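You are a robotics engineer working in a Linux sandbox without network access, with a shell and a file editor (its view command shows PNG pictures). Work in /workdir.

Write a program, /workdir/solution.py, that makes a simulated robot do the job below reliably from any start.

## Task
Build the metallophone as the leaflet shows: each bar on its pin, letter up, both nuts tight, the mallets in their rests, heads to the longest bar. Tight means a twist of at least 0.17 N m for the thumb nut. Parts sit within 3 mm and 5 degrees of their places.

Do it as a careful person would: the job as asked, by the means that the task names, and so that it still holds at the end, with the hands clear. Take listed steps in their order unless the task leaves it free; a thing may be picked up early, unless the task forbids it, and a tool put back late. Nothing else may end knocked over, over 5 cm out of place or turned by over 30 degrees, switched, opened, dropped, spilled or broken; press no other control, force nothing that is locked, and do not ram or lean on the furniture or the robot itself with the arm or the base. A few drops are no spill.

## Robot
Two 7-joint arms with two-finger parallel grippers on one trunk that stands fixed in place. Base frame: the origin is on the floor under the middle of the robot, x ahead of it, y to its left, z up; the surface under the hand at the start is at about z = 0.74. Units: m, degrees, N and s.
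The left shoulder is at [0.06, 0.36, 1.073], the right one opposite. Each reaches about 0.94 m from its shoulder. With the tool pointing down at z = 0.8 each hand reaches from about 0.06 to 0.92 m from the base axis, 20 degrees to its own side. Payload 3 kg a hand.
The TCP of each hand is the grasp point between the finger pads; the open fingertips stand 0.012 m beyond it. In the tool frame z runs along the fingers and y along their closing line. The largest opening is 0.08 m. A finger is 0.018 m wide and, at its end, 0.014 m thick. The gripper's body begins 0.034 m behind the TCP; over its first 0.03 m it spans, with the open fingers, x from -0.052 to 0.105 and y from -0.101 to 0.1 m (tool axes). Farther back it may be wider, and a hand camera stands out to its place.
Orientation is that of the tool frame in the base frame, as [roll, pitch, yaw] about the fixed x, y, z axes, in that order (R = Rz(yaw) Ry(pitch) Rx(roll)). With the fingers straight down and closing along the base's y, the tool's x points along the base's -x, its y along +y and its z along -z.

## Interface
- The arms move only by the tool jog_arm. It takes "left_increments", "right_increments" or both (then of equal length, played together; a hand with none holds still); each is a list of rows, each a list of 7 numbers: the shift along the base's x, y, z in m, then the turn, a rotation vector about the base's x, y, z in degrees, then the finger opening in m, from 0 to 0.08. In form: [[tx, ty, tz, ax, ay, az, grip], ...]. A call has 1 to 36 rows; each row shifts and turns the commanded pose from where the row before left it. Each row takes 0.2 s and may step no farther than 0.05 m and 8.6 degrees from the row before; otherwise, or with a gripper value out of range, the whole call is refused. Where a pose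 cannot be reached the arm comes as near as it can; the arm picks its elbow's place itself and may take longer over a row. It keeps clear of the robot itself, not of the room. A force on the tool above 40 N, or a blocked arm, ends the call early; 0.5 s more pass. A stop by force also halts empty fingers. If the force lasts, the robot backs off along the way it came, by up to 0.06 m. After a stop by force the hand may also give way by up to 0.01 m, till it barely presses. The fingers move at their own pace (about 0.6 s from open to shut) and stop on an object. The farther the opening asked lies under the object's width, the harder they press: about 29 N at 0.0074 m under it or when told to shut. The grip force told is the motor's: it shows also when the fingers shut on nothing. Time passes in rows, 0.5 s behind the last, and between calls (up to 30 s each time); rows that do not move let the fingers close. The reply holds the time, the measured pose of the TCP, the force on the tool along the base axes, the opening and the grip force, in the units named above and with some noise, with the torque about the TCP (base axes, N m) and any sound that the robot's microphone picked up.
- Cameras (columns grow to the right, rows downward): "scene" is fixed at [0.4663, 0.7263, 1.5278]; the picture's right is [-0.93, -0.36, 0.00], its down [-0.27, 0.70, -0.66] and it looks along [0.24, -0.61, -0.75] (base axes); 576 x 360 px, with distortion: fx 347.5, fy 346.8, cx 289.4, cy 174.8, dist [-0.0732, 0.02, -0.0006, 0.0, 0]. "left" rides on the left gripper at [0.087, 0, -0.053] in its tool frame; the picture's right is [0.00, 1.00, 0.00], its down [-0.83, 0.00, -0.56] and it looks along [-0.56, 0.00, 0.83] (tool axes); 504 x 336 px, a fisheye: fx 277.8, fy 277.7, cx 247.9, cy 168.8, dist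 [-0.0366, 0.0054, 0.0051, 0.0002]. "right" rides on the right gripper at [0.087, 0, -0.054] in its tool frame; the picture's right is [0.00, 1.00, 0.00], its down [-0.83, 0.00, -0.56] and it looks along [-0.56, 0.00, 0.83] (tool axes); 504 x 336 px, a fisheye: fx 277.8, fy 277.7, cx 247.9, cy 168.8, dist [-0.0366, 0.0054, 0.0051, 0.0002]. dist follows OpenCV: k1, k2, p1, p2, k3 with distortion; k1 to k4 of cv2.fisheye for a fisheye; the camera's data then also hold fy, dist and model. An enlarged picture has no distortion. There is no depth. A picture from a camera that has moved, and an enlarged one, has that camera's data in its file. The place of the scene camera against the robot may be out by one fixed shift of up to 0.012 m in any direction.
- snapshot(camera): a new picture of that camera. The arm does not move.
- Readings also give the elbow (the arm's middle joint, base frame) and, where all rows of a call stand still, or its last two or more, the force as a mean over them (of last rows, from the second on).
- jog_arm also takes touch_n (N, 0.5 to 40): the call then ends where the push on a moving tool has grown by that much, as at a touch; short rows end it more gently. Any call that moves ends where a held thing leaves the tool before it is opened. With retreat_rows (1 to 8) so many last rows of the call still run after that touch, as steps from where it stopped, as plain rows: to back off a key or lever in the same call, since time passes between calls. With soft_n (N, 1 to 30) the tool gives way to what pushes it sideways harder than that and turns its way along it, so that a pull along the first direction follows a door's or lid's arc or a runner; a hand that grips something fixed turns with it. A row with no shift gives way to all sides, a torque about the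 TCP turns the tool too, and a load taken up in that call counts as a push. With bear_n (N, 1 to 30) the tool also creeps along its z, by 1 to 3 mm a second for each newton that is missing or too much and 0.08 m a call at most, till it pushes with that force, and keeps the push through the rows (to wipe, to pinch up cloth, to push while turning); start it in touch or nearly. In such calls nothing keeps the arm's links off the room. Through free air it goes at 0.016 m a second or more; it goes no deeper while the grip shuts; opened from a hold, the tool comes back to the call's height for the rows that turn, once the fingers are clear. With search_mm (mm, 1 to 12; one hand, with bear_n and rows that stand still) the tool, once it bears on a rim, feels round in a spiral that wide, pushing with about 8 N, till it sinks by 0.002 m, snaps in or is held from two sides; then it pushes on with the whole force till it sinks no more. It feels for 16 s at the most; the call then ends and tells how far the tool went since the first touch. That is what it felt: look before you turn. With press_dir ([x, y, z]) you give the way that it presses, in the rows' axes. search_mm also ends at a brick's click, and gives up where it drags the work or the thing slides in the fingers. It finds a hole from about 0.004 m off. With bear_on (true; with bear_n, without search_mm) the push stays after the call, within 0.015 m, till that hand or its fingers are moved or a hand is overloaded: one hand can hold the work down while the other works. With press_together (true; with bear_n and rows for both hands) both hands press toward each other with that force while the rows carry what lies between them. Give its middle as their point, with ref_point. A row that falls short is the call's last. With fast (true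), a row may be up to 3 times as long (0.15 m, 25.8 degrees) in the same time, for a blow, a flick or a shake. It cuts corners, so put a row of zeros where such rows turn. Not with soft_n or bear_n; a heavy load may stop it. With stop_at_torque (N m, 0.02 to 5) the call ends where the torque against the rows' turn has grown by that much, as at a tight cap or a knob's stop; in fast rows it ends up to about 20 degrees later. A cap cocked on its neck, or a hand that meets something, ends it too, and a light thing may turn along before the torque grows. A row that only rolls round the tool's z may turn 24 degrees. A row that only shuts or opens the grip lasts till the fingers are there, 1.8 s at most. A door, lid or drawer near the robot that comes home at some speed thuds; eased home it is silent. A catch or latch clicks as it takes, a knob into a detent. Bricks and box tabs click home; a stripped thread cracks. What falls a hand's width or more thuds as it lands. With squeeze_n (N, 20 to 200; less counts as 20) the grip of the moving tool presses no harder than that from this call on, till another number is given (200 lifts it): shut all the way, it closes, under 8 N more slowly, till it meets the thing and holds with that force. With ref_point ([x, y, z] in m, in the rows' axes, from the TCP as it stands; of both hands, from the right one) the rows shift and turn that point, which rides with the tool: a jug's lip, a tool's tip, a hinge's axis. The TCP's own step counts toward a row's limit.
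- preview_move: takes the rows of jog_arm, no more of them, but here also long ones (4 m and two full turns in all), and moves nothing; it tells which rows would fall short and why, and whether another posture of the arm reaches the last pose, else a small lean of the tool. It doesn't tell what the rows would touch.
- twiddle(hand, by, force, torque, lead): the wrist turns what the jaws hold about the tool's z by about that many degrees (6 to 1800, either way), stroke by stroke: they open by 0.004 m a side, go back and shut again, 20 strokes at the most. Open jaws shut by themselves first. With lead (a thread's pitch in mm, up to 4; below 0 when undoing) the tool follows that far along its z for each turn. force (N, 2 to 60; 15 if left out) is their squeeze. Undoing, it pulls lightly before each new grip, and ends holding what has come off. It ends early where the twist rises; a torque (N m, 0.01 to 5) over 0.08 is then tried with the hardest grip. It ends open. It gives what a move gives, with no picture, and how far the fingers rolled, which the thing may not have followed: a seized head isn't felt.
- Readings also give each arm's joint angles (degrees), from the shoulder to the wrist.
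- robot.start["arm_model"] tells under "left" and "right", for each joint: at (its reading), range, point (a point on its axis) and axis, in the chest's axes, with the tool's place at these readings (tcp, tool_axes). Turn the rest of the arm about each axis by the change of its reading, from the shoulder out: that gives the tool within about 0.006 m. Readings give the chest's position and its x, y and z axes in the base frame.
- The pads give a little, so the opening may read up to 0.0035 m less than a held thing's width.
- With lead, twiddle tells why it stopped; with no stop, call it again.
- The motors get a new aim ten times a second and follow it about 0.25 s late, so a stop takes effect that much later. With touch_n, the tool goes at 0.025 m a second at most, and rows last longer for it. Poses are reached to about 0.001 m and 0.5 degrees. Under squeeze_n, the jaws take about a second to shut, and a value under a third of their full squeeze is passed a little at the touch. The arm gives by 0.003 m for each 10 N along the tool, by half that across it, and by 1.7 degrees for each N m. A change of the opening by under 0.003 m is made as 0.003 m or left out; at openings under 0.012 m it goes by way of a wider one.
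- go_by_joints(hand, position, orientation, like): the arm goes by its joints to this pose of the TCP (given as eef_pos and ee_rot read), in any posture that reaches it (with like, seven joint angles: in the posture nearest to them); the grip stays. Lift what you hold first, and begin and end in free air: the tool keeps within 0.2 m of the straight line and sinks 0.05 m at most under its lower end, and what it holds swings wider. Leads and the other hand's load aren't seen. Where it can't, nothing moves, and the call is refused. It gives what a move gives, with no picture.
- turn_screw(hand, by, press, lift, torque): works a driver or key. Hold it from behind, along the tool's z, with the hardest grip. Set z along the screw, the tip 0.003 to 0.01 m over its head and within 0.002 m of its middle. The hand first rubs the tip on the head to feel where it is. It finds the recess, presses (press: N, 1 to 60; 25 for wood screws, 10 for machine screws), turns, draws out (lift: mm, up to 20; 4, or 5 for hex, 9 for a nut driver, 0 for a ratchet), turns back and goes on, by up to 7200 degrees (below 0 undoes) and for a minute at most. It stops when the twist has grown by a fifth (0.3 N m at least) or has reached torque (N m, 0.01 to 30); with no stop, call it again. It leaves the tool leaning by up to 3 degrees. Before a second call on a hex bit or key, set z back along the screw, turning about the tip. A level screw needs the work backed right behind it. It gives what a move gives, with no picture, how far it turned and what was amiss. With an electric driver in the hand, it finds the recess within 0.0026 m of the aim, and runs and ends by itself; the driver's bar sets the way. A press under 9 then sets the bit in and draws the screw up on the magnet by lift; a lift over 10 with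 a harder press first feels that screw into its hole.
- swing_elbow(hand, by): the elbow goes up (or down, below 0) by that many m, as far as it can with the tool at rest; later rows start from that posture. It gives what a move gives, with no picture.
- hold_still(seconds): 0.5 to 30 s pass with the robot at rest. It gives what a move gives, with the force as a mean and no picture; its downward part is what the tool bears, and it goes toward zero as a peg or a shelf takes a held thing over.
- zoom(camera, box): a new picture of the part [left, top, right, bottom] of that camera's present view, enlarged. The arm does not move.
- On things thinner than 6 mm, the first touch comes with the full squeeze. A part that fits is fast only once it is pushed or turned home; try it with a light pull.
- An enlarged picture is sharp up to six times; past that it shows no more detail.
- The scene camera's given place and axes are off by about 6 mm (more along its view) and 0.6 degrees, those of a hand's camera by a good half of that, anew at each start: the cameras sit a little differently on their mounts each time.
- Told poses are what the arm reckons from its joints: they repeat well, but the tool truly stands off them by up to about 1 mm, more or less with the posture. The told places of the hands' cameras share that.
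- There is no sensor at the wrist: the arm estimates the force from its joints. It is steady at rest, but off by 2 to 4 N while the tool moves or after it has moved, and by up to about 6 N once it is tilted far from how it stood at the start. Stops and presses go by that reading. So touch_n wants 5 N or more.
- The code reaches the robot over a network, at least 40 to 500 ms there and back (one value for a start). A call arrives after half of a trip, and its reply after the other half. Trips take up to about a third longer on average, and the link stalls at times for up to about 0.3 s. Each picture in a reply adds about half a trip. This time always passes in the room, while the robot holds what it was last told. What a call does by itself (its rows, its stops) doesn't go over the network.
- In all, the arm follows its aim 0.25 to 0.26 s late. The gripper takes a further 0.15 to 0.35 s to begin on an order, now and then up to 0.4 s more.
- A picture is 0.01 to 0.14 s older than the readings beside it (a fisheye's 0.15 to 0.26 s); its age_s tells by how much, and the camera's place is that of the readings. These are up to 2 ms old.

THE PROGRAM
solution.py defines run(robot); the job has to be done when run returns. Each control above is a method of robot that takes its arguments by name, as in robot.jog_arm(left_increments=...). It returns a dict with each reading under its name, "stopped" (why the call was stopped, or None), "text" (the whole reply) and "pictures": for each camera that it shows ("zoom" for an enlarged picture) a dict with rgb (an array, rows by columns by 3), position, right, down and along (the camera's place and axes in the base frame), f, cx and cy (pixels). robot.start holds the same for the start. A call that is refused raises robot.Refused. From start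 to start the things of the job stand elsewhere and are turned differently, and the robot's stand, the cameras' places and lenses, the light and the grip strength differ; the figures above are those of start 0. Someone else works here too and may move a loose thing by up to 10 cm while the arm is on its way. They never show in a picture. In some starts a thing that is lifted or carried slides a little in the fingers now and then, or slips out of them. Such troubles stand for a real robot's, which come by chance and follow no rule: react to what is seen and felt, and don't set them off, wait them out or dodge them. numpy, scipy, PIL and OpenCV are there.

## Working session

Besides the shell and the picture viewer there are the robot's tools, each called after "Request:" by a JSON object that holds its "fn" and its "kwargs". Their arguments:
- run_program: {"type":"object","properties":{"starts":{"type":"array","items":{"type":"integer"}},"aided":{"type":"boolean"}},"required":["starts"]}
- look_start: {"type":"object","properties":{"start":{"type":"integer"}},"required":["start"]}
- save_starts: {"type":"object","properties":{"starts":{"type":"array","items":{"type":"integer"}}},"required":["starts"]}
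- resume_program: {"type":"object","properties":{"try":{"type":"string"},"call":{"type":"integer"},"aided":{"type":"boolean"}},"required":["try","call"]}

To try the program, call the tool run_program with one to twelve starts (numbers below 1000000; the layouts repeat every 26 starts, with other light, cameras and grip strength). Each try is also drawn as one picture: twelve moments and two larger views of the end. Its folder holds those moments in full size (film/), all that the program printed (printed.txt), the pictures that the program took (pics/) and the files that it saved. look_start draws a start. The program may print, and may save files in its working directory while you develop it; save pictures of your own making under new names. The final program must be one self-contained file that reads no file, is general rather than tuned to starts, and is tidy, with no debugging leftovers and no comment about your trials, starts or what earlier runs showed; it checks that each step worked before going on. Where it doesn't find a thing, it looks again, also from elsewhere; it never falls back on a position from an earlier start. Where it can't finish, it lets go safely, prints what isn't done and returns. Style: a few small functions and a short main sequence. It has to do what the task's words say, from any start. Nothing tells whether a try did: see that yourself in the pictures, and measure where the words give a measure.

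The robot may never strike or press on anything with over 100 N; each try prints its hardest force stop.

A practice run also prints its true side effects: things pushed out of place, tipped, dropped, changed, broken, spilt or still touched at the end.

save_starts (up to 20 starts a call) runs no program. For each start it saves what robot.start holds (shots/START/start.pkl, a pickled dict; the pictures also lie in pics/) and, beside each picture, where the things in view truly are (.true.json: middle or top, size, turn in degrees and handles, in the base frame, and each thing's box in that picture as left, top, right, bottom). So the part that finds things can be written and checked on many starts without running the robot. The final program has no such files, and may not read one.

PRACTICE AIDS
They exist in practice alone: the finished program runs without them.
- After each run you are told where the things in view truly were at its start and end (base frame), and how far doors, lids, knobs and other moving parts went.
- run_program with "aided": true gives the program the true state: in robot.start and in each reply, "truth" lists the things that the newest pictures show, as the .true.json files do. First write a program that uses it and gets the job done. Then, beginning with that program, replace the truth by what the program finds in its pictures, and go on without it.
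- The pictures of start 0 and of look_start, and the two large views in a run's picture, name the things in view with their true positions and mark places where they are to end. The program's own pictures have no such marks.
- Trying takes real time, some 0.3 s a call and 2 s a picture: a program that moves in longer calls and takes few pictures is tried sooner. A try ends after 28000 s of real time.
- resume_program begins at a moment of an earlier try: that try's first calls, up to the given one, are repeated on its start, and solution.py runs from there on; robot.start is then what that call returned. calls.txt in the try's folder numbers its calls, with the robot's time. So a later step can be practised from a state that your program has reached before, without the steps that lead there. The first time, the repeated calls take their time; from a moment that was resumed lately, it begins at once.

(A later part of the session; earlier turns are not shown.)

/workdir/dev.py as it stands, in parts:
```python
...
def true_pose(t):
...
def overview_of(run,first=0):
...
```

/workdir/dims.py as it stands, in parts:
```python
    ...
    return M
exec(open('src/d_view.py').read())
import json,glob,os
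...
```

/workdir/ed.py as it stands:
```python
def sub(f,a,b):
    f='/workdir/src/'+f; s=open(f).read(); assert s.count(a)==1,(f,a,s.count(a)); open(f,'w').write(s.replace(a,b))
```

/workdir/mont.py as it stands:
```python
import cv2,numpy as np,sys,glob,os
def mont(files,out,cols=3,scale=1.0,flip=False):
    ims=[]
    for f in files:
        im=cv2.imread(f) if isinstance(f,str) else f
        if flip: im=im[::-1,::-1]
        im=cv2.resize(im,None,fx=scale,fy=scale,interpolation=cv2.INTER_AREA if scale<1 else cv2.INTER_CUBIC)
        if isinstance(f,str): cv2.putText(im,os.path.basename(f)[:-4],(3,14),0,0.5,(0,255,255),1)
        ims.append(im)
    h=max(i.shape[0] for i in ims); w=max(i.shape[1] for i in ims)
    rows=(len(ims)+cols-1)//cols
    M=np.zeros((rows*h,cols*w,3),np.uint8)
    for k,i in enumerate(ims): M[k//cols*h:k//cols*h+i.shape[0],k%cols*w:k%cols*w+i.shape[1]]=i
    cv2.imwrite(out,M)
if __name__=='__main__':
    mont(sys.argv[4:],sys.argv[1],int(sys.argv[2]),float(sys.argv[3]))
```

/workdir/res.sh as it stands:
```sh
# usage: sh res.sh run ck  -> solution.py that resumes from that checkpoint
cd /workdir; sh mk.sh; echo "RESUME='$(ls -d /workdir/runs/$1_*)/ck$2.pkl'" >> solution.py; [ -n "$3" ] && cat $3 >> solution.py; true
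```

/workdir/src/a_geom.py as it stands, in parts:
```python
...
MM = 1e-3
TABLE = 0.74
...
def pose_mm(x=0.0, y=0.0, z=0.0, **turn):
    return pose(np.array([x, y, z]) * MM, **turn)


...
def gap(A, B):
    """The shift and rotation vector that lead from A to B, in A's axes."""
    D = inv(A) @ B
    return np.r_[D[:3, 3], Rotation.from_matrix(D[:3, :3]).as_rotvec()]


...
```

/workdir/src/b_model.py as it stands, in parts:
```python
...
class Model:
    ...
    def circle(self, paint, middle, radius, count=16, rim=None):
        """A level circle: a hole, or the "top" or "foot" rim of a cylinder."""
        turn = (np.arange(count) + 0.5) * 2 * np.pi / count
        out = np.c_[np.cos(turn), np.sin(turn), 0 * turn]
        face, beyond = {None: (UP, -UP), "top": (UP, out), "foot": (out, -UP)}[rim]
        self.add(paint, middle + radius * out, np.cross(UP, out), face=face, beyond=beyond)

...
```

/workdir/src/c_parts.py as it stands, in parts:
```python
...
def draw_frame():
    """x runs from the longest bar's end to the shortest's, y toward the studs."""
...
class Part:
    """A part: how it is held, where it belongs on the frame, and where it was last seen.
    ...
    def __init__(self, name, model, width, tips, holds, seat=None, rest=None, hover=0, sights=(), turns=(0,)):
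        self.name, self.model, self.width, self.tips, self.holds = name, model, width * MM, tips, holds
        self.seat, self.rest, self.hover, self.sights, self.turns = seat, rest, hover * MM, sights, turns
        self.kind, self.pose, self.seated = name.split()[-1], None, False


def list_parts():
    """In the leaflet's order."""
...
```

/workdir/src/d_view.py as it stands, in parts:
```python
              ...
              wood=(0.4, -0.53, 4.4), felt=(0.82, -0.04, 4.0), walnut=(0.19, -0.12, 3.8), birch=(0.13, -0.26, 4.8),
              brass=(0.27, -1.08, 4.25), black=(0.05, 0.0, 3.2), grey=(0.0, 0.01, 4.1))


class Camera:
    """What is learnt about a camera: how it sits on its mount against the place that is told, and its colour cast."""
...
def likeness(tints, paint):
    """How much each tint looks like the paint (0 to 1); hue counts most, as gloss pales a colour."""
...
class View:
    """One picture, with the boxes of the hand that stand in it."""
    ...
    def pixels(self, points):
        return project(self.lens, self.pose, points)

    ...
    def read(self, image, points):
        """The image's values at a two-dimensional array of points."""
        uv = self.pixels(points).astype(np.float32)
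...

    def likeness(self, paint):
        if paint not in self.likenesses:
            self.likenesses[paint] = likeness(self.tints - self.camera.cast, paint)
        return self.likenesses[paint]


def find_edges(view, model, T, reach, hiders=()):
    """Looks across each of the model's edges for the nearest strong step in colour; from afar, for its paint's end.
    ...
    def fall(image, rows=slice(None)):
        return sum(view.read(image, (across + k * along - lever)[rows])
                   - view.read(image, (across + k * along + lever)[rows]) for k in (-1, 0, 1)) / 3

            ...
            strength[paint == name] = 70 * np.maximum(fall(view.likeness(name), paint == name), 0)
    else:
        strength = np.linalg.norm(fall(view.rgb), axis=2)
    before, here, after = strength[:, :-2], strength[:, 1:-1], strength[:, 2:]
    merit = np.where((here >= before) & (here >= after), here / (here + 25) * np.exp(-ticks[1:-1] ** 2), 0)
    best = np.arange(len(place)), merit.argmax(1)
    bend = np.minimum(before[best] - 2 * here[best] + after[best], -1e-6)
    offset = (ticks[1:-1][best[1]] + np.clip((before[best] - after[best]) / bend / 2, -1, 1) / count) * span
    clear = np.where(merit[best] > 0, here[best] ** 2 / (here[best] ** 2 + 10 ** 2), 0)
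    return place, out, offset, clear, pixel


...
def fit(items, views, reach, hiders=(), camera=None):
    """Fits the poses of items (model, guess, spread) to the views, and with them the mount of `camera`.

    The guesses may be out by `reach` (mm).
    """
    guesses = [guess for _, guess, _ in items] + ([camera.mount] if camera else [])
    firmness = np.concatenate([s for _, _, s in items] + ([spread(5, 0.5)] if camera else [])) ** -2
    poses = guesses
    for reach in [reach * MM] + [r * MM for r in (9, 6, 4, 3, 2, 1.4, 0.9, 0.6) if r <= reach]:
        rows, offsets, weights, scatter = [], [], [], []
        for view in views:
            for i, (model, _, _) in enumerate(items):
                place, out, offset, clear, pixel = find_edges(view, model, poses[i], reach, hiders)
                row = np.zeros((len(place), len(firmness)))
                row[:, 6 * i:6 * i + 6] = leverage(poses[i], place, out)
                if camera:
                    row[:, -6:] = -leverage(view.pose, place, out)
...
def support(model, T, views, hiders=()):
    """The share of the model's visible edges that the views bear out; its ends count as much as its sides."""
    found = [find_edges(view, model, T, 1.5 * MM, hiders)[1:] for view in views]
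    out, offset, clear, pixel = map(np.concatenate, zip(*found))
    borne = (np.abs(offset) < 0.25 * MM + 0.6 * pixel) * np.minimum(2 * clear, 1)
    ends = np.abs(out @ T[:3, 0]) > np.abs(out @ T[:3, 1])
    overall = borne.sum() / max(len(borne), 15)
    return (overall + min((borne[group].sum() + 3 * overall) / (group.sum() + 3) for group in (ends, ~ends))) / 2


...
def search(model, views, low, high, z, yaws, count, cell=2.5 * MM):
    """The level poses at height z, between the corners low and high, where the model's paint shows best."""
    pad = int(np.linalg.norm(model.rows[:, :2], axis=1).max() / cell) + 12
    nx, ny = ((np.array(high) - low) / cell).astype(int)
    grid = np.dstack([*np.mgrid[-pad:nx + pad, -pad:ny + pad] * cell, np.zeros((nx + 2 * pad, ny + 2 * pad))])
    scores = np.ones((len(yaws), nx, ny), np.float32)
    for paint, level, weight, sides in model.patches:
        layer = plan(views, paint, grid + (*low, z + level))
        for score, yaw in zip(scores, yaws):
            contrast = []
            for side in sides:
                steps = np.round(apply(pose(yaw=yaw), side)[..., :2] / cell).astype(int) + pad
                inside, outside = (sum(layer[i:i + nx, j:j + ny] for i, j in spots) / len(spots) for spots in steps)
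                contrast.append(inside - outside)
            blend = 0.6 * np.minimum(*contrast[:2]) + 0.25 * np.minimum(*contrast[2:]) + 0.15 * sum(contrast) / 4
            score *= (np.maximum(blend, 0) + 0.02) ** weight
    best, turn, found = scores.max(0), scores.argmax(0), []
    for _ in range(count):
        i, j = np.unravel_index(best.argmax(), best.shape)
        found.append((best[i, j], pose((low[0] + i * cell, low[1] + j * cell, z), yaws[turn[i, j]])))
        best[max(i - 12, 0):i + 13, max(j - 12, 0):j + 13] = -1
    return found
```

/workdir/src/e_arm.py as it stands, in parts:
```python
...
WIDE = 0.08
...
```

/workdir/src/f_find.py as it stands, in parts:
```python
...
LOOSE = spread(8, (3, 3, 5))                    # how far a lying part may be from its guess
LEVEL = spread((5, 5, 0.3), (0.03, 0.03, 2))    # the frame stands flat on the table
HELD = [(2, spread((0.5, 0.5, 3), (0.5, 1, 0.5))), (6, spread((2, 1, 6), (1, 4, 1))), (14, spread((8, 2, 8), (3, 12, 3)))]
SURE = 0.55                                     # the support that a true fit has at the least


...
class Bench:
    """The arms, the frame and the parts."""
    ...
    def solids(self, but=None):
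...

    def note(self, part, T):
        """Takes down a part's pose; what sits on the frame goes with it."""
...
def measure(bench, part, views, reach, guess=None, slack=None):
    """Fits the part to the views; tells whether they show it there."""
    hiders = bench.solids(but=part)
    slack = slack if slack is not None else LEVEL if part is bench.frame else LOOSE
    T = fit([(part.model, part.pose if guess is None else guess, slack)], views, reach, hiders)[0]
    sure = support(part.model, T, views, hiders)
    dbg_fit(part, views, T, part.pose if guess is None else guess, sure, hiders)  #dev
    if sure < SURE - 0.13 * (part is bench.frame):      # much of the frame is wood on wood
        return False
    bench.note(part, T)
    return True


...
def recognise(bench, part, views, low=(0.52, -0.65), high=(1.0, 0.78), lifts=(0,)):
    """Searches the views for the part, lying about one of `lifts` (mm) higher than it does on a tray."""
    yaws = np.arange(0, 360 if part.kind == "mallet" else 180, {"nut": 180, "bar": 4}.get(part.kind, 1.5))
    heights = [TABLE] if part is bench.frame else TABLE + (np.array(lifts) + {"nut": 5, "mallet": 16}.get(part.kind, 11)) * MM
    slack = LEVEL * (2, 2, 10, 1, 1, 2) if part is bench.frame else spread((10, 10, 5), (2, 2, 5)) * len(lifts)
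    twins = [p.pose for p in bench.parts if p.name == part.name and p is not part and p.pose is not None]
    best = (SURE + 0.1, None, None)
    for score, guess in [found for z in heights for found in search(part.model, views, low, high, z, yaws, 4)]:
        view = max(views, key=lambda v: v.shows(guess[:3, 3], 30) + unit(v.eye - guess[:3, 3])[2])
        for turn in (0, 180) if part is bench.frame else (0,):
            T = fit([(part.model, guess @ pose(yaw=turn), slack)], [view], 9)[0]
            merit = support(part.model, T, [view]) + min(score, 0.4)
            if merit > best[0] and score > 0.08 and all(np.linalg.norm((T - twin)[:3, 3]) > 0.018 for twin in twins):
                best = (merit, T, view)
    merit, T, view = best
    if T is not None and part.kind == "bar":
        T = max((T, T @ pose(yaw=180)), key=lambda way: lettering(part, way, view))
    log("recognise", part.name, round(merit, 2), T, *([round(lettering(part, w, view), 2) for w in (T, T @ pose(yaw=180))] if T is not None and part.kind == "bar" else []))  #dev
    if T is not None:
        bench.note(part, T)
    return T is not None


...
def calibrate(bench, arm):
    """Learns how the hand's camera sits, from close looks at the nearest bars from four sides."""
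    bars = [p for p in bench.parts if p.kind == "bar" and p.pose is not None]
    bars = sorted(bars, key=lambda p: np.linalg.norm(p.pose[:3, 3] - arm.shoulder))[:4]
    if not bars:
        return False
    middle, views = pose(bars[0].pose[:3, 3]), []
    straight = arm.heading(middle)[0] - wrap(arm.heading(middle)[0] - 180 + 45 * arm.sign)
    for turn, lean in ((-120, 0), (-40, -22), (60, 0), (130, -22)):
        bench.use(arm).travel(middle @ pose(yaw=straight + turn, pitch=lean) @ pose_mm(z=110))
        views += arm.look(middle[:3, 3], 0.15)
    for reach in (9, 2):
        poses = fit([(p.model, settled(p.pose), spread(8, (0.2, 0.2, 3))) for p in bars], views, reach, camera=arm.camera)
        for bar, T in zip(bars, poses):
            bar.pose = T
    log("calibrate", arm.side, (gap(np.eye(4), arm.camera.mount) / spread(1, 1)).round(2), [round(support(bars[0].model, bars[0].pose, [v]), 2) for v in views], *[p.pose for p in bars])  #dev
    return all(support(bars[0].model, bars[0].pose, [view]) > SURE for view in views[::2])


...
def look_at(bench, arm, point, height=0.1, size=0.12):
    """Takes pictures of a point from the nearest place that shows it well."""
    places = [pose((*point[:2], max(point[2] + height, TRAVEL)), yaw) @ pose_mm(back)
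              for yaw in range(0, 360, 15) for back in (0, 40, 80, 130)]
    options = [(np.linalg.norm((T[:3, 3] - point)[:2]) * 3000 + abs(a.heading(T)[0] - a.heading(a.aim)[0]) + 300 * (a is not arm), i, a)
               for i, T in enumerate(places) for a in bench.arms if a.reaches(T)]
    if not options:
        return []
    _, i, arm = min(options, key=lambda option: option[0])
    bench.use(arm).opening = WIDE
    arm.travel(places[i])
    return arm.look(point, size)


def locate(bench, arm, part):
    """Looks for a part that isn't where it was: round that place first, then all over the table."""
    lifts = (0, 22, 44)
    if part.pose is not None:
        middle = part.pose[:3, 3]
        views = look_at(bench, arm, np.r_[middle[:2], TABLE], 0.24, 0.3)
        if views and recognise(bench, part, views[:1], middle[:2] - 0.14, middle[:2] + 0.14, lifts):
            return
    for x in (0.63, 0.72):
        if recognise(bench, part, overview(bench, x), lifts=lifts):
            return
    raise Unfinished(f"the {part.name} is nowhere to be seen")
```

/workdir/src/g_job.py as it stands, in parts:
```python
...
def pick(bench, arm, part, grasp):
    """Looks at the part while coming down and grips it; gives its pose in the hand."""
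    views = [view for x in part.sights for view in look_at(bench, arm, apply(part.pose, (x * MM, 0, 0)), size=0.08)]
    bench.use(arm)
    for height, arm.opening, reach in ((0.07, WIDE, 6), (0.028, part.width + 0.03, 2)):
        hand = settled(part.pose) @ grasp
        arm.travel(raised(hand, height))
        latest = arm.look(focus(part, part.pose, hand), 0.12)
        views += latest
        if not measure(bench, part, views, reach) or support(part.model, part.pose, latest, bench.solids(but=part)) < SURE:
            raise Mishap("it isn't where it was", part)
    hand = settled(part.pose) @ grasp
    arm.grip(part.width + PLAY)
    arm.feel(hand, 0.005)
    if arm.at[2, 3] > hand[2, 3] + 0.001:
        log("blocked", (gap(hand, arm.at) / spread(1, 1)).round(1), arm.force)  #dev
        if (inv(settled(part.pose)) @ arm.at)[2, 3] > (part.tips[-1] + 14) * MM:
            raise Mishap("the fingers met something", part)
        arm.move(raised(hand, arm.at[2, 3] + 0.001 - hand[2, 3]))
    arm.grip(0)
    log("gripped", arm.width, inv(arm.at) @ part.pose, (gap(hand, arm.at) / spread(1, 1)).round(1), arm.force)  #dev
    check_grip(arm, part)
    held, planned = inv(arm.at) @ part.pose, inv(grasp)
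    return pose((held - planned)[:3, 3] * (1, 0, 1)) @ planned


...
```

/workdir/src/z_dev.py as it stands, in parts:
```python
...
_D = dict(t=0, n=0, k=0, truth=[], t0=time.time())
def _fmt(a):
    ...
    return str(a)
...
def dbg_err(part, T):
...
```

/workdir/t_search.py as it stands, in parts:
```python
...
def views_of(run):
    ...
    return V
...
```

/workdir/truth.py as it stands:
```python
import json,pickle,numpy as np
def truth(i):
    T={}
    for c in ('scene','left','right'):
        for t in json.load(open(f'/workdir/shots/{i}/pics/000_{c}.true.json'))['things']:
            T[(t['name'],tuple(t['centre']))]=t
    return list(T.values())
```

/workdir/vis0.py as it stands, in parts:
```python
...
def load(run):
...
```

```bash
cd /workdir && cat > refit.py <<'EOF'
from dev import *
import dev
def load_fit(run,k):
    d=pickle.load(open(glob.glob(f'/workdir/runs/{run}_*')[0]+'/fit%03d.pkl'%k,'rb')); V=[]
    for lens,mount,cast,hand in d['views']:
        c=Camera(); c.mount,c.cast=mount,cast
        V.append(View({**lens,'rgb':cv2.imdecode(lens['rgb'],1)},c,hand))
    d['views']=V; d['part']=[p for p in list_parts()+[Part('frame',draw_frame(),14,(22,),(0,))] if p.name==d['name']][0]
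    return d
def overlay(v,model,T,hiders=(),gain=1.0):
    im=np.clip(v.lens['rgb'][...,::-1]*gain,0,255).astype(np.uint8).copy()
    pl,out,off,cl,px=find_edges(v,model,T,0.0015,hiders)
    for p,o,c,x in zip(v.pixels(pl),off,cl,px):
        cv2.circle(im,tuple(int(q) for q in np.round(p*16)),10,(0,255,0) if abs(o)<2.5e-4+.6*x and c>.3 else (255,0,255) if c>.3 else (0,200,255),-1,cv2.LINE_AA,4)
    return cv2.copyMakeBorder(im,0,max(0,504-im.shape[0]),0,max(0,504-im.shape[1]),0)[:504,:504]
def sheet(ims,n=3):
    ims=list(ims)
    while len(ims)%n and len(ims)>n: ims.append(ims[0]*0)
    cv2.imwrite('/workdir/tmp/m.png',np.vstack([np.hstack(ims[i:i+n]) for i in range(0,len(ims),n)]))
if __name__=='__main__':
    d=load_fit(sys.argv[1],int(sys.argv[2])); print([round(support(d['part'].model,d['T'],[v],d['hiders']),2) for v in d['views']])
    sheet(overlay(v,d['part'].model,d['T'],d['hiders'],1.3) for v in d['views'][-6:])
EOF
python3 refit.py 019 120
```

```text
[np.float64(0.55), np.float64(0.65), np.float64(0.8), np.float64(0.78), np.float64(0.37), np.float64(0.76)]
```

View /workdir/tmp/m.png

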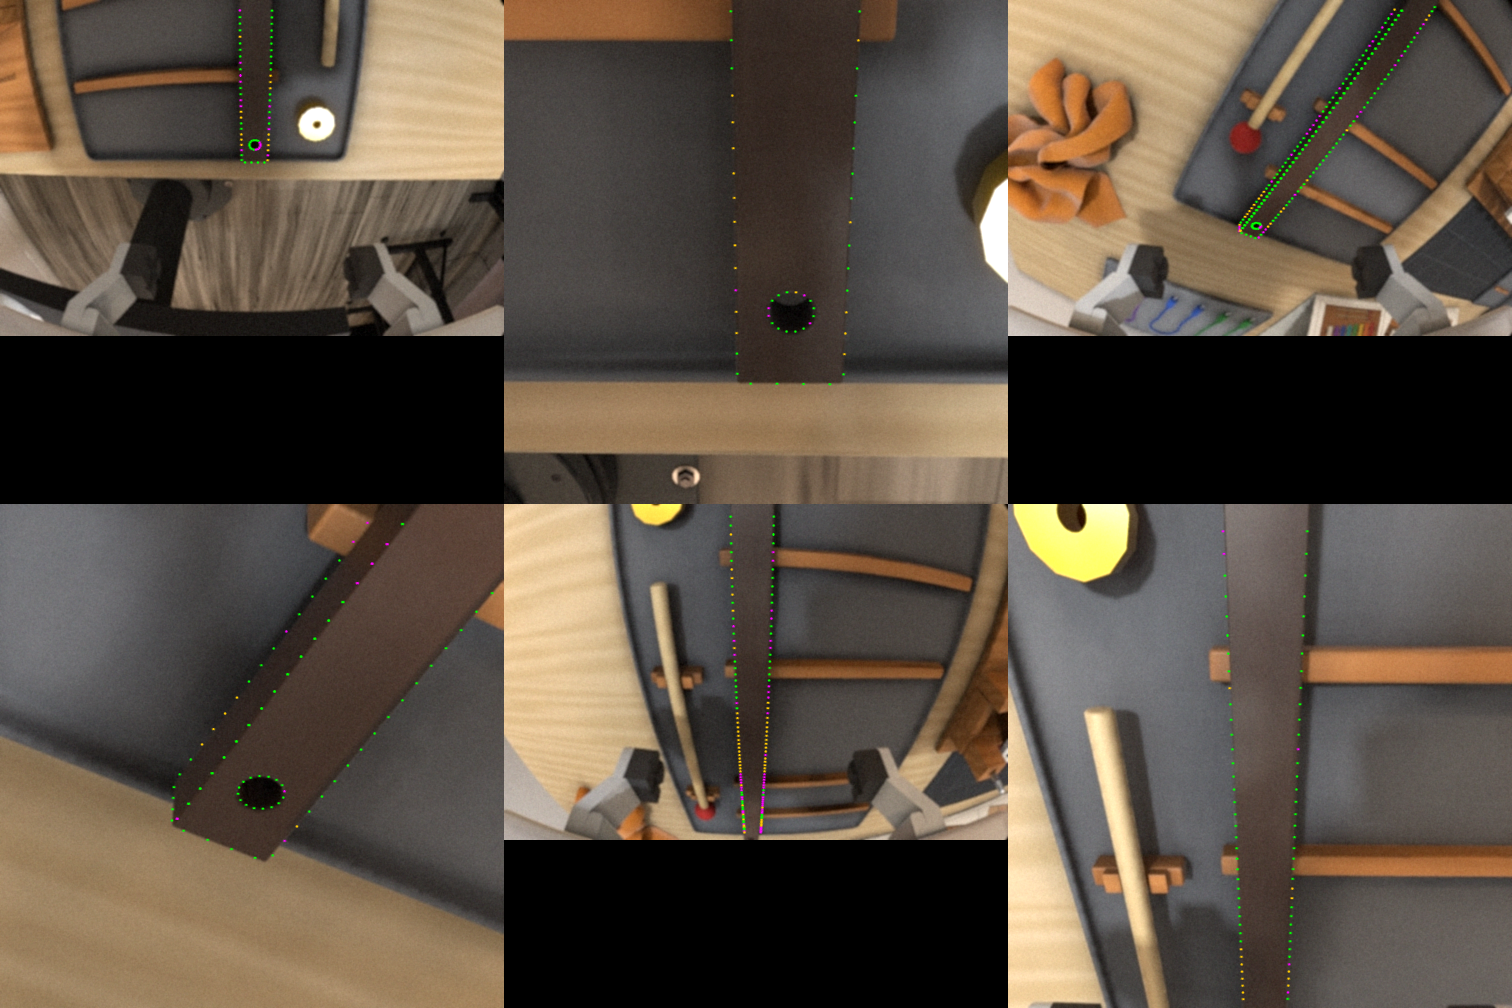

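```bash
cd /workdir && cat > t_sup.py <<'EOF'
from refit import *
import collections
rng=np.random.default_rng(0); R=collections.defaultdict(lambda:([],[]))
for f in sorted(glob.glob('runs/01[89]*/fit*.pkl')):
    run,k=f.split('/')[1][:3],int(f[-7:-4]); d=load_fit(run,k); p=d['part']
    if p.kind=='bar' and k%3: continue
    dev._D['truth']=d['truth']; e=dev.dbg_err(p,d['T'])
    if not e or max(abs(float(x)) for x in e.split('(')[1].split(')')[0].split())>2.2: continue
    V=d['views'][-2:]
    R[p.kind][0].append(support(p.model,d['T'],V,d['hiders']))
    a=rng.uniform(0,6.28); r=rng.uniform(15,60)
    W=fit([(p.model,d['T']@pose_mm(r*np.cos(a),r*np.sin(a),yaw=rng.normal()*4),LEVEL if p.kind=='frame' else LOOSE)],V,6,d['hiders'])[0]
    if abs(gap(d['T'],W)[1])>.004: R[p.kind][1].append(support(p.model,W,V,d['hiders']))
for k,(g,b) in R.items(): print(k,len(g),'good',np.sort(g)[:6].round(2),'median %.2f'%np.median(g),'bad',np.sort(b)[::-1][:6].round(2))
EOF
python3 t_sup.py; python3 - <<'EOF'
from ed import sub
sub('d_view.py','''    clear = np.where(merit[best] > 0, here[best] ** 2 / (here[best] ** 2 + 10 ** 2), 0)
''','''    grain = 10 if by_paint else 2.5 + view.read(view.rgb, place[None])[0].mean(1) / 20
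    clear = np.where(merit[best] > 0, here[best] ** 2 / (here[best] ** 2 + grain ** 2), 0)
''')
sub('d_view.py','''    borne = (np.abs(offset) < 0.25 * MM + 0.6 * pixel) * np.minimum(2 * clear, 1)
    ends = np.abs(out @ T[:3, 0]) > np.abs(out @ T[:3, 1])
    overall = borne.sum() / max(len(borne), 15)
    return (overall + min((borne[group].sum() + 3 * overall) / (group.sum() + 3) for group in (ends, ~ends))) / 2
''','''    if len(pixel) < 15:
        return 0.0
    weight = 1 / (0.2 * MM + pixel) / np.mean(1 / (0.2 * MM + pixel))
    borne = weight * (np.abs(offset) < 0.25 * MM + 0.6 * pixel) * np.minimum(2 * clear, 1)
    ends = np.abs(out @ T[:3, 0]) > np.abs(out @ T[:3, 1])
    return (borne.mean() + min((borne[k].sum() + 3 * borne.mean()) / (weight[k].sum() + 3) for k in (ends, ~ends))) / 2
''')
EOF
python3 t_sup.py
```

```text
frame 39 good [0.52 0.53 0.54 0.55 0.55 0.57] median 0.70 bad [0.31 0.29 0.29 0.29 0.29 0.27]
rail 26 good [0.66 0.66 0.67 0.67 0.67 0.68] median 0.71 bad [0.43 0.35 0.35 0.34 0.32 0.31]
bar 21 good [0.69 0.74 0.76 0.78 0.8  0.82] median 0.89 bad [0.29 0.24 0.24 0.23 0.23 0.22]
strip 6 good [0.38 0.41 0.42 0.51 0.68 0.69] median 0.46 bad [0.31 0.25 0.18 0.18 0.15]
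frame 39 good [0.53 0.55 0.55 0.57 0.58 0.59] median 0.71 bad [0.42 0.38 0.38 0.36 0.35 0.35]
rail 26 good [0.68 0.68 0.68 0.69 0.69 0.7 ] median 0.73 bad [0.53 0.48 0.46 0.45 0.44 0.44]
bar 21 good [0.68 0.73 0.75 0.76 0.77 0.78] median 0.89 bad [0.39 0.37 0.33 0.32 0.32 0.32]
strip 6 good [0.46 0.48 0.57 0.7  0.7  0.72] median 0.63 bad [0.45 0.35 0.32 0.29 0.27]
```

```bash
cd /workdir && python3 - <<'EOF'
from ed import sub
sub('d_view.py','for k in (-1, 0, 1)) / 3','for k in range(-2, 3)) / 5')
sub('d_view.py','grain = 10 if by_paint else 2.5 + view.read(view.rgb, place[None])[0].mean(1) / 20','grain = 10 if by_paint else 3.5 + view.read(view.rgb, place[None])[0].mean(1) / 20')
sub('d_view.py','np.minimum(2 * clear, 1)','np.clip(3 * clear - 0.5, 0, 1)')
EOF
python3 t_sup.py
```

```text
frame 39 good [0.53 0.55 0.55 0.55 0.57 0.58] median 0.71 bad [0.32 0.3  0.28 0.28 0.28 0.27]
rail 26 good [0.66 0.67 0.67 0.69 0.69 0.69] median 0.73 bad [0.37 0.37 0.37 0.35 0.35 0.31]
bar 21 good [0.68 0.73 0.74 0.75 0.75 0.79] median 0.89 bad [0.26 0.24 0.22 0.21 0.21 0.2 ]
strip 6 good [0.44 0.44 0.51 0.64 0.7  0.72] median 0.58 bad [0.45 0.37 0.17 0.16 0.15]
```

```bash
cd /workdir && python3 - <<'EOF'
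from ed import sub
sub('d_view.py','''              brass=(0.27, -1.08, 4.25), black=(0.05, 0.0, 3.2), grey=(0.0, 0.01, 4.1))
''','''              brass=(0.27, -1.08, 4.25), black=(0.05, 0.0, 3.2), grey=(0.0, 0.01, 4.1),
              sheen=(0.03, -0.75, 5.25), glare=(0.0, -0.04, 5.7))
''')
sub('d_view.py','''            self.likenesses[paint] = likeness(self.tints - self.camera.cast, paint)
''','''            looks = (paint, "sheen", "glare") if paint == "brass" else (paint,)
            self.likenesses[paint] = np.max([likeness(self.tints - self.camera.cast, look) for look in looks], 0)
''')
sub('d_view.py','''0.6 * np.minimum(*contrast[:2]) + 0.25 * np.minimum(*contrast[2:]) + 0.15 * sum(contrast) / 4''','''0.35 * np.min(contrast[:2], 0) + 0.5 * np.min(contrast, 0) + 0.15 * np.mean(contrast, 0)''')
sub('f_find.py','''SURE = 0.55                                     # the support that a true fit has at the least
''','')
sub('c_parts.py','''        self.kind, self.pose, self.seated = name.split()[-1], None, False
''','''        self.kind, self.pose, self.seated = name.split()[-1], None, False
        self.sure = 0.4 if self.kind in ("frame", "strip") else 0.5     # the least support of a true fit; their edges are faint
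''')
sub('f_find.py','''    if sure < SURE - 0.13 * (part is bench.frame):      # much of the frame is wood on wood
        return False
    bench.note(part, T)
    return True
''','''    if sure > part.sure:
        bench.note(part, T)
    return sure > part.sure
''')
sub('f_find.py','best = (SURE + 0.1, None, None)','best = (part.sure + 0.15, None, None)')
sub('f_find.py','[view]) > SURE for view','[view]) > bars[0].sure for view')
sub('f_find.py','search(part.model, views, low, high, z, yaws, 4)','search(part.model, views, low, high, z, yaws, 5)')
sub('f_find.py','''for back in (0, 40, 80, 130)]
    options = [(np.linalg.norm((T[:3, 3] - point)[:2]) * 3000 + abs''','''for back in np.array((0, 40, 80, 130)) + (height - 0.1) * 500]
    options = [(np.linalg.norm((T[:3, 3] - point)[:2]) * 3000 + abs''')
sub('f_find.py','np.r_[middle[:2], TABLE], 0.24, 0.3)','np.r_[middle[:2], TABLE], 0.26, 0.3)')
sub('g_job.py','''    for height, arm.opening, reach in ((0.07, WIDE, 6), (0.028, part.width + 0.03, 2)):''','''    for height, arm.opening, reaches in ((0.07, WIDE, (6, 20)), (0.028, part.width + 0.03, (2, 6))):''')
sub('g_job.py','''        if not measure(bench, part, views, reach) or support(part.model, part.pose, latest, bench.solids(but=part)) < SURE:
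''','''        if not (any(measure(bench, part, views, reach) for reach in reaches)
                and support(part.model, part.pose, latest, bench.solids(but=part)) > part.sure - 0.1):
''')
sub('d_view.py','for r in (9, 6, 4,','for r in (14, 9, 6, 4,')
EOF
cat > t_rec.py <<'EOF'
from t_search import *
import dev,types
for run in sorted(glob.glob('runs/01[123]_start*'))+sys.argv[1:]:
    i=int(run.split('start')[1]); V=views_of(run) if int(run[5:8])<13 else overview_of(run)
    s=pickle.load(open(f'shots/{i%26}/start.pkl','rb')); b=Bench(types.SimpleNamespace(start=s)); T=[true_pose(t) for t in truth(i%26)]; out=[]
    for p in [b.frame]+b.parts:
        L=[]; dev.log=lambda *a: L.append(a[2])
        recognise(b,p,V); k=p.name.split()[0] if p.kind=='bar' else p.kind
        e='--' if p.pose is None else '%.0f'%(1000*min(np.linalg.norm((G-p.pose)[:2,3]) for n,G in T if n==k))
        out.append(f'{k[:3]} {L[0]:.2f}/{e}')
    print(i,' '.join(out))
EOF
python3 t_rec.py | grep -v array; sh res.sh 019 447
```

```text
13 fra 1.03/3 rai 0.77/3 red 1.14/0 ora 1.24/3 yel 1.28/3 gre 1.25/4 tea 1.28/3 blu 1.03/4 pur 1.28/3 whi 1.28/1 str 0.72/83 nut 1.25/4 nut 1.14/6 mal 1.31/3 mal 1.28/4
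0 fra 0.92/3 rai 1.08/4 red 1.19/5 ora 1.26/3 yel 1.05/0 gre 1.14/3 tea 1.25/4 blu 1.25/5 pur 1.06/4 whi 1.03/2 str 1.11/4 nut 1.15/3 nut 1.05/5 mal 1.32/3 mal 1.30/4
16 fra 1.10/2 rai 0.96/2 red 1.21/4 ora 1.39/2 yel 1.05/8 gre 1.30/1 tea 1.28/7 blu 1.27/0 pur 1.20/4 whi 1.02/3 str 0.55/552 nut 1.12/3 nut 1.05/2 mal 1.21/13 mal 1.17/1
17 fra 1.14/5 rai 1.02/5 red 1.14/2 ora 1.36/6 yel 1.28/6 gre 1.10/6 tea 1.28/6 blu 1.19/6 pur 1.34/5 whi 0.82/6 str 0.58/133 nut 1.14/5 nut 0.74/8 mal 1.30/4 mal 0.65/--
23 fra 0.98/2 rai 0.87/3 red 1.13/6 ora 1.06/4 yel 1.18/9 gre 1.10/3 tea 1.04/9 blu 1.08/5 pur 1.20/3 whi 1.06/4 str 0.91/5 nut 1.27/4 nut 1.12/2 mal 1.30/5 mal 1.28/4
5 fra 1.04/7 rai 0.91/5 red 1.26/4 ora 1.06/6 yel 0.99/4 gre 1.07/1 tea 1.38/5 blu 1.18/1 pur 1.07/6 whi 1.07/4 str 0.78/1 nut 1.23/6 nut 0.68/5 mal 1.33/5 mal 1.26/3
19 fra 1.09/4 rai 1.00/3 red 1.18/4 ora 1.14/2 yel 1.28/6 gre 1.18/2 tea 1.16/3 blu 1.27/3 pur 1.25/5 whi 1.15/5 str 0.77/15 nut 1.20/4 nut 1.10/4 mal 1.31/2 mal 1.28/3
```

Request:
{"fn": "resume_program", "kwargs": {"try": "019_start19", "call": 447, "aided": true}}

```text
start 19: the program ran to its end; ended at 797 s after 71 calls; force stops 0; side effects: mp nut0 is still touched; picture: runs/020_start19/film.png
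truly, at the start (base frame, m): metallophone frame middle [0.736, 0.079, 0.784], turned -84.0 degrees; pin rail middle [0.765, 0.438, 0.77], turned 0.0 degrees; keeper strip middle [0.754, -0.287, 0.759], turned 1.0 degrees; red tone bar middle [0.845, -0.174, 0.757], turned -89.0 degrees; orange tone bar middle [0.673, 0.385, 0.757], turned -90.0 degrees; yellow tone bar middle [0.858, 0.327, 0.757], turned -90.0 degrees; green tone bar middle [0.66, -0.235, 0.757], turned -89.0 degrees; teal tone bar middle [0.858, 0.385, 0.757], turned -90.0 degrees; blue tone bar middle [0.659, -0.177, 0.757], turned -89.0 degrees; purple tone bar middle [0.673, 0.327, 0.757], turned -90.0 degrees; white tone bar middle [0.845, -0.232, 0.757], turned -89.0 degrees; mallet middle [0.765, 0.483, 0.758], turned 180.0 degrees; mallet middle [0.754, -0.332, 0.758], turned -179.0 degrees; thumb nut middle [0.608, 0.481, 0.751], turned 180.0 degrees; thumb nut middle [0.597, -0.332, 0.751], turned -179.0 degrees; pin rail tray middle [0.765, 0.403, 0.749], turned -90.0 degrees
truly, at the end (base frame, m): metallophone frame middle [0.68, 0.077, 0.784], turned -90.0 degrees; pin rail middle [0.752, 0.078, 0.79], turned -90.0 degrees; keeper strip middle [0.753, 0.078, 0.812], turned 90.0 degrees; red tone bar middle [0.711, 0.211, 0.791], turned -89.0 degrees; orange tone bar middle [0.713, 0.173, 0.791], turned -91.0 degrees; yellow tone bar middle [0.716, 0.135, 0.791], turned -89.0 degrees; green tone bar middle [0.717, 0.097, 0.791], turned -90.0 degrees; teal tone bar middle [0.719, 0.059, 0.791], turned -90.0 degrees; blue tone bar middle [0.721, 0.021, 0.791], turned -90.0 degrees; purple tone bar middle [0.722, -0.016, 0.791], turned -92.0 degrees; mallet middle [0.766, 0.49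, 0.758], turned -180.0 degrees; mallet middle [0.754, -0.336, 0.758], turned -179.0 degrees; thumb nut middle [0.754, 0.25, 0.847], turned 180.0 degrees; thumb nut middle [0.596, -0.334, 0.751], turned -180.0 degrees; pin rail tray middle [0.766, 0.409, 0.749], turned -90.0 degrees; metallophone leaflet middle [1.098, 0.078, 0.873], turned -85.0 degrees
Not done: nut
```

```bash
cd /workdir && cat runs/020_start19/log.txt | cut -c1-160
```

```text
447 t0 ===== keeper strip
447 t0 CHECKPOINT 447
447 t0 choose keeper strip 47 right [-60.0 0.0 6.0|0.0 0.0 180.0] [753.9 77.7 806.7|-0.0 0.0 89.4]
457 t702   fit#120 keeper strip 0.66 [753.9 -289.4 754.9|0.6 0.6 0.5] d (0.4 -1.6 3.2 0.9 0.5 0) err (1 0.6 0.9) tilt 0
462 t707   fit#121 keeper strip 0.67 [752.7 -289.7 754.3|-0.4 -0.1 0.4] d (-1.2 -0.3 -0.6 -1 -0.7 -0.1) err (-0.3 0.3 0.3) tilt 0
464 t711 STOP jog_arm stopped in row 8 (right hand): the force on the tool changed by as much as was asked; the 
464 t711 blocked (-0.8 0.1 6 -0.2 -0.2 0.1) (1.3 1.6 0.9)
466 t713 gripped 0.0171 [-60.4 0.6 -13.0|-0.2 -0.0 179.9] (0.4 -0.5 6.9 0.2 0.1 0.1) (1.1 0.2 -0.1)
472 t721   fit#122 keeper strip 0.7 [753.2 77.5 849.8|-0.1 0.3 89.4] d (0 0.3 1.1 -0 0.4 -0.1) err (-0.8 -0.4 6.8) tilt 4
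472 t721 held [-60.4 -0.3 -11.9|-0.0 0.4 179.9]
472 t721   fit#123 frame 0.6 [680.8 78.6 739.8|0.0 -0.0 -90.6] d (-0.2 -1 0.1 0 -0 -0.1) err (0.8 1.6 0.3) tilt 0
472 t721 align 0.61 (-0.25 -0.37 43 -0.13 0.29 0.07)
475 t723   fit#124 keeper strip 0.7 [753.2 78.7 834.6|-0.0 -0.5 89.4] d (0 -0.3 -0.2 0 -0.4 -0) err (0.2 -0.3 3.6) tilt 1
475 t723 held [-60.4 -0.0 -12.2|-0.0 0.0 179.9]
475 t723   fit#125 frame 0.7 [681.2 78.3 739.8|0.0 -0.0 -90.6] d (0.3 0.4 0 0 -0 0) err (1.2 1.3 0.3) tilt 0
475 t723 align 1.21 (1.18 0 27.73 0.01 -0.5 0.06)
479 t725   fit#126 keeper strip 0.76 [753.7 77.0 835.3|0.0 -0.5 89.3] d (0 -0.1 -0.3 0 -0.1 -0.1) err (-0.3 -0.1 3.3) tilt 1
479 t725 held [-60.4 0.1 -12.4|0.0 -0.1 179.8]
479 t725   fit#127 frame 0.69 [681.1 78.4 739.9|0.0 -0.0 -90.7] d (-0.1 -0.1 0.1 -0 -0 -0.1) err (1.1 1.4 0.4) tilt 0
479 t725 align 0.87 (-0.53 -0.59 28.35 0.02 -0.54 0.04)
486 t757   fit#128 keeper strip 0.9 [753.4 77.4 806.4|0.0 -0.0 89.4] d (0 -0.2 -2 0 -0.1 0.1) err (0.4 -0.6 -0.6) tilt 0
486 t757 held [-60.4 0.3 -14.5|0.0 -0.2 179.9]
486 t757 lowered 0.0 (-0.16 -0.32 -0.53 0.06 -0.05 0.14) (-0.7 0.7 5)
498 t773   fit#129 frame 0.57 [681.3 78.2 740.0|0.0 -0.0 -90.4] d (0.2 0.2 0.1 -0 -0 0.3) err (1.3 1.2 0.5) tilt 0
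498 t773   fit#130 keeper strip 0.69 [753.9 77.3 805.3|-0.0 0.9 89.6] d (-0.3 -0.7 -1.6 -0 0.9 0.3) err (0.9 -0.7 -1.7) tilt 0
498 t773 offset keeper strip (0.46 0.54 -1.7 0.02 -0.91 -0.02)
498 t773 ===== thumb nut
498 t773 CHECKPOINT 498
498 t773 choose thumb nut 1 left [0.0 0.0 13.5|0.0 0.0 90.0] [754.5 247.7 817.0|-0.0 -0.0 -0.4]
502 t779   fit#131 thumb nut 0.8 [608.1 485.9 743.5|-0.8 0.4 -0.0] d (-0 5.6 -0.8 -0.8 0.4 -0) err (-0.9 -1 -1) tilt 0
507 t783   fit#132 thumb nut 0.83 [608.1 486.7 744.5|-0.2 0.0 0.0] d (0.1 0.8 1 0.6 -0.3 0) err (-0.8 -0.3 0) tilt 0
510 t789 gripped 0.0239 [-0.3 0.3 -13.7|-0.2 -0.2 -90.1] (0.3 -0.4 0.2 0.2 0 0.1) (1.9 1.3 0.9)
515 t795   fit#133 thumb nut 0.77 [753.8 246.8 852.5|0.1 -0.7 -0.4] d (-0.6 0 -0.7 -0 -0.5 -0) err (-0.2 -0.2 -1) tilt 0
515 t795 held [-0.3 0.6 -14.4|-0.0 -0.5 -90.0]
515 t795   fit#134 frame 0.49 [681.8 79.3 740.0|0.0 -0.0 -90.0] d (-1.1 0.5 -0 0 -0 0.4) err (1.8 2.3 0.5) tilt 0
515 t795 stud (-0.01 -0.54 0)
515 t795 align 2.51 (0.54 -2.46 35.55 0.08 -0.72 -0.39)
518 t796   fit#135 thumb nut 0.78 [753.7 249.8 839.6|-0.1 -0.1 -0.4] d (0.1 -0.1 0.3 0 0.2 0) err (-0.3 -0.2 -0.9) tilt 0
518 t796 held [-0.3 0.5 -14.1|0.0 -0.4 -90.0]
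518 t796   fit#136 frame 0.52 [682.6 79.4 740.0|0.0 -0.0 -89.9] d (-0.2 0.8 0 0 -0 0.2) err (2.6 2.4 0.5) tilt 0
518 t796 stud (0.02 -0.65 0)
518 t796 align 0.26 (0.13 0.23 22.6 -0.07 -0.06 -0.54)
518 t796 CHECKPOINT 518
518 t796 END real 77
```

```bash
cd /workdir && python3 - <<'EOF'
from refit import *
d=load_fit('020',122); e=load_fit('020',136)
ims=[overlay(v,d['part'].model,d['T'],d['hiders'],1.3) for v in d['views']]+[overlay(v,e['part'].model,e['T'],e['hiders'],1.3) for v in e['views']]
sheet(ims,2)
for reach,slack in HELD+[(2,HELD[1][1])]:
    T=fit([(d['part'].model,d['guess'],slack)],d['views'],reach,d['hiders'])[0]; dev._D['truth']=d['truth']
    print(reach,dev._fmt(T),round(support(d['part'].model,T,d['views'],d['hiders']),2),dev.dbg_err(d['part'],T))
EOF
```

```text
2 [753.2 77.5 849.8|-0.1 0.3 89.4] 0.7 err (-0.8 -0.4 6.8) tilt 4
6 [753.9 77.0 842.3|-0.1 4.2 89.1] 0.95 err (-0.1 -0.6 -0.7) tilt 4
14 [753.9 77.0 841.9|0.0 4.4 89.0] 0.94 err (-0.1 -0.6 -1.1) tilt 4
2 [753.9 77.0 842.3|-0.1 4.2 89.1] 0.95 err (-0.1 -0.6 -0.7) tilt 4
```

View /workdir/tmp/m.png

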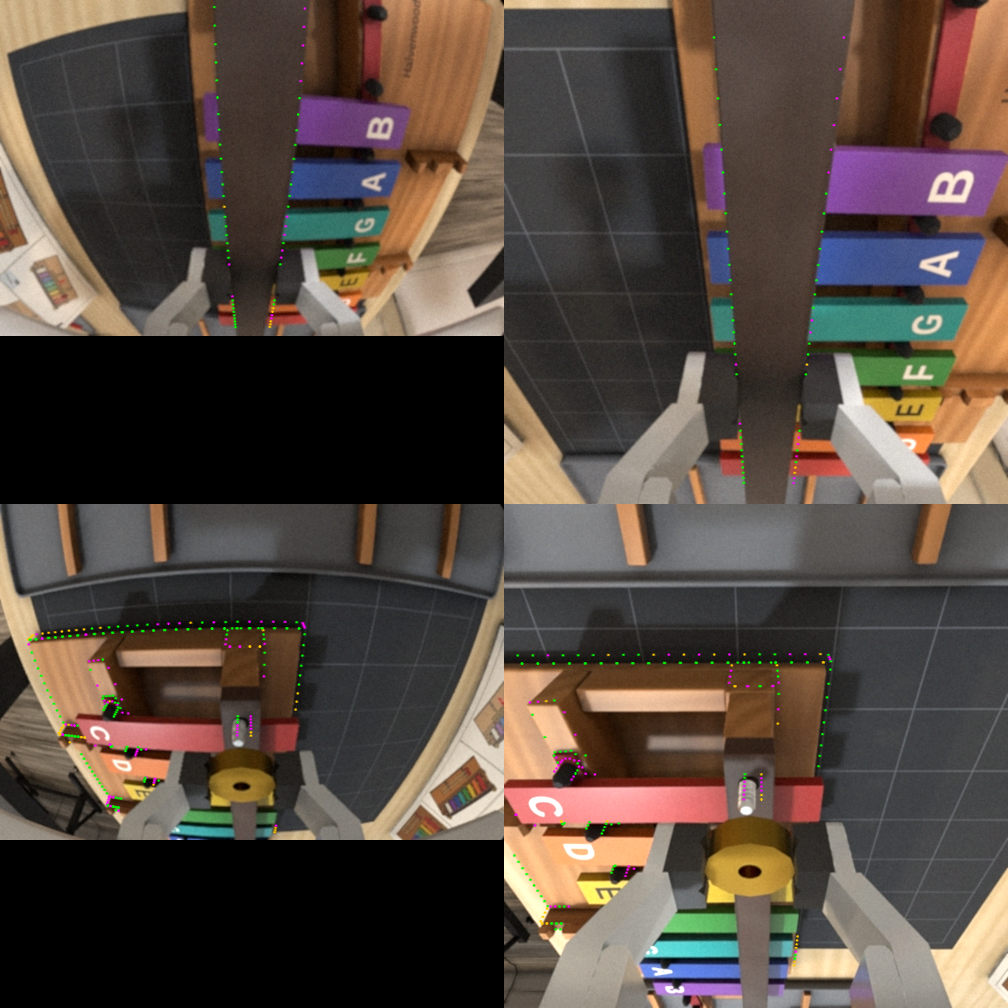

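```bash
cd /workdir && ls runs/020_start19/film; python3 - <<'EOF'
import pickle,glob
for f in sorted(glob.glob('runs/020_start19/fit*.pkl')):
    d=pickle.load(open(f,'rb')); print(f[-7:-4],[(t['centre'],t['yaw'],t['tilt']) for t in d['truth'] if 'white' in t['name']],end=' ')
import cv2,numpy as np
F=sorted(glob.glob('runs/020_start19/film/*.png')); ims=[cv2.imread(F[i]) for i in (0,1,2,11)]; print(ims[0].shape)
cv2.imwrite('tmp/m.png',np.vstack([np.hstack(ims[:2]),np.hstack(ims[2:])]))
EOF
```

```text
00_647s.png
01_647s.png
02_684s.png
03_684s.png
04_684s.png
05_720s.png
06_720s.png
07_759s.png
08_759s.png
09_759s.png
10_797s.png
11_797s.png
120 [([0.844, -0.235, 0.757], -88.0, 0)] 121 [([0.844, -0.235, 0.757], -88.0, 0)] 122 [([0.844, -0.235, 0.757], -88.0, 0)] 123 [([0.844, -0.235, 0.757], -88.0, 0)] 124 [([0.844, -0.235, 0.757], -88.0, 0)] 125 [([0.844, -0.235, 0.757], -88.0, 0)] 126 [([0.844, -0.235, 0.757], -88.0, 0)] 127 [([0.844, -0.235, 0.757], -88.0, 0)] 128 [([0.844, -0.235, 0.757], -88.0, 0)] 129 [([0.844, -0.235, 0.757], -88.0, 0)] 130 [([0.844, -0.235, 0.757], -88.0, 0)] 131 [([0.844, -0.235, 0.757], -88.0, 0)] 132 [([0.844, -0.235, 0.757], -88.0, 0)] 133 [([0.844, -0.235, 0.757], -88.0, 0)] 134 [([0.844, -0.235, 0.757], -88.0, 0)] 135 [([0.844, -0.235, 0.757], -88.0, 0)] 136 [([0.844, -0.235, 0.757], -88.0, 0)] (400, 640, 3)
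```

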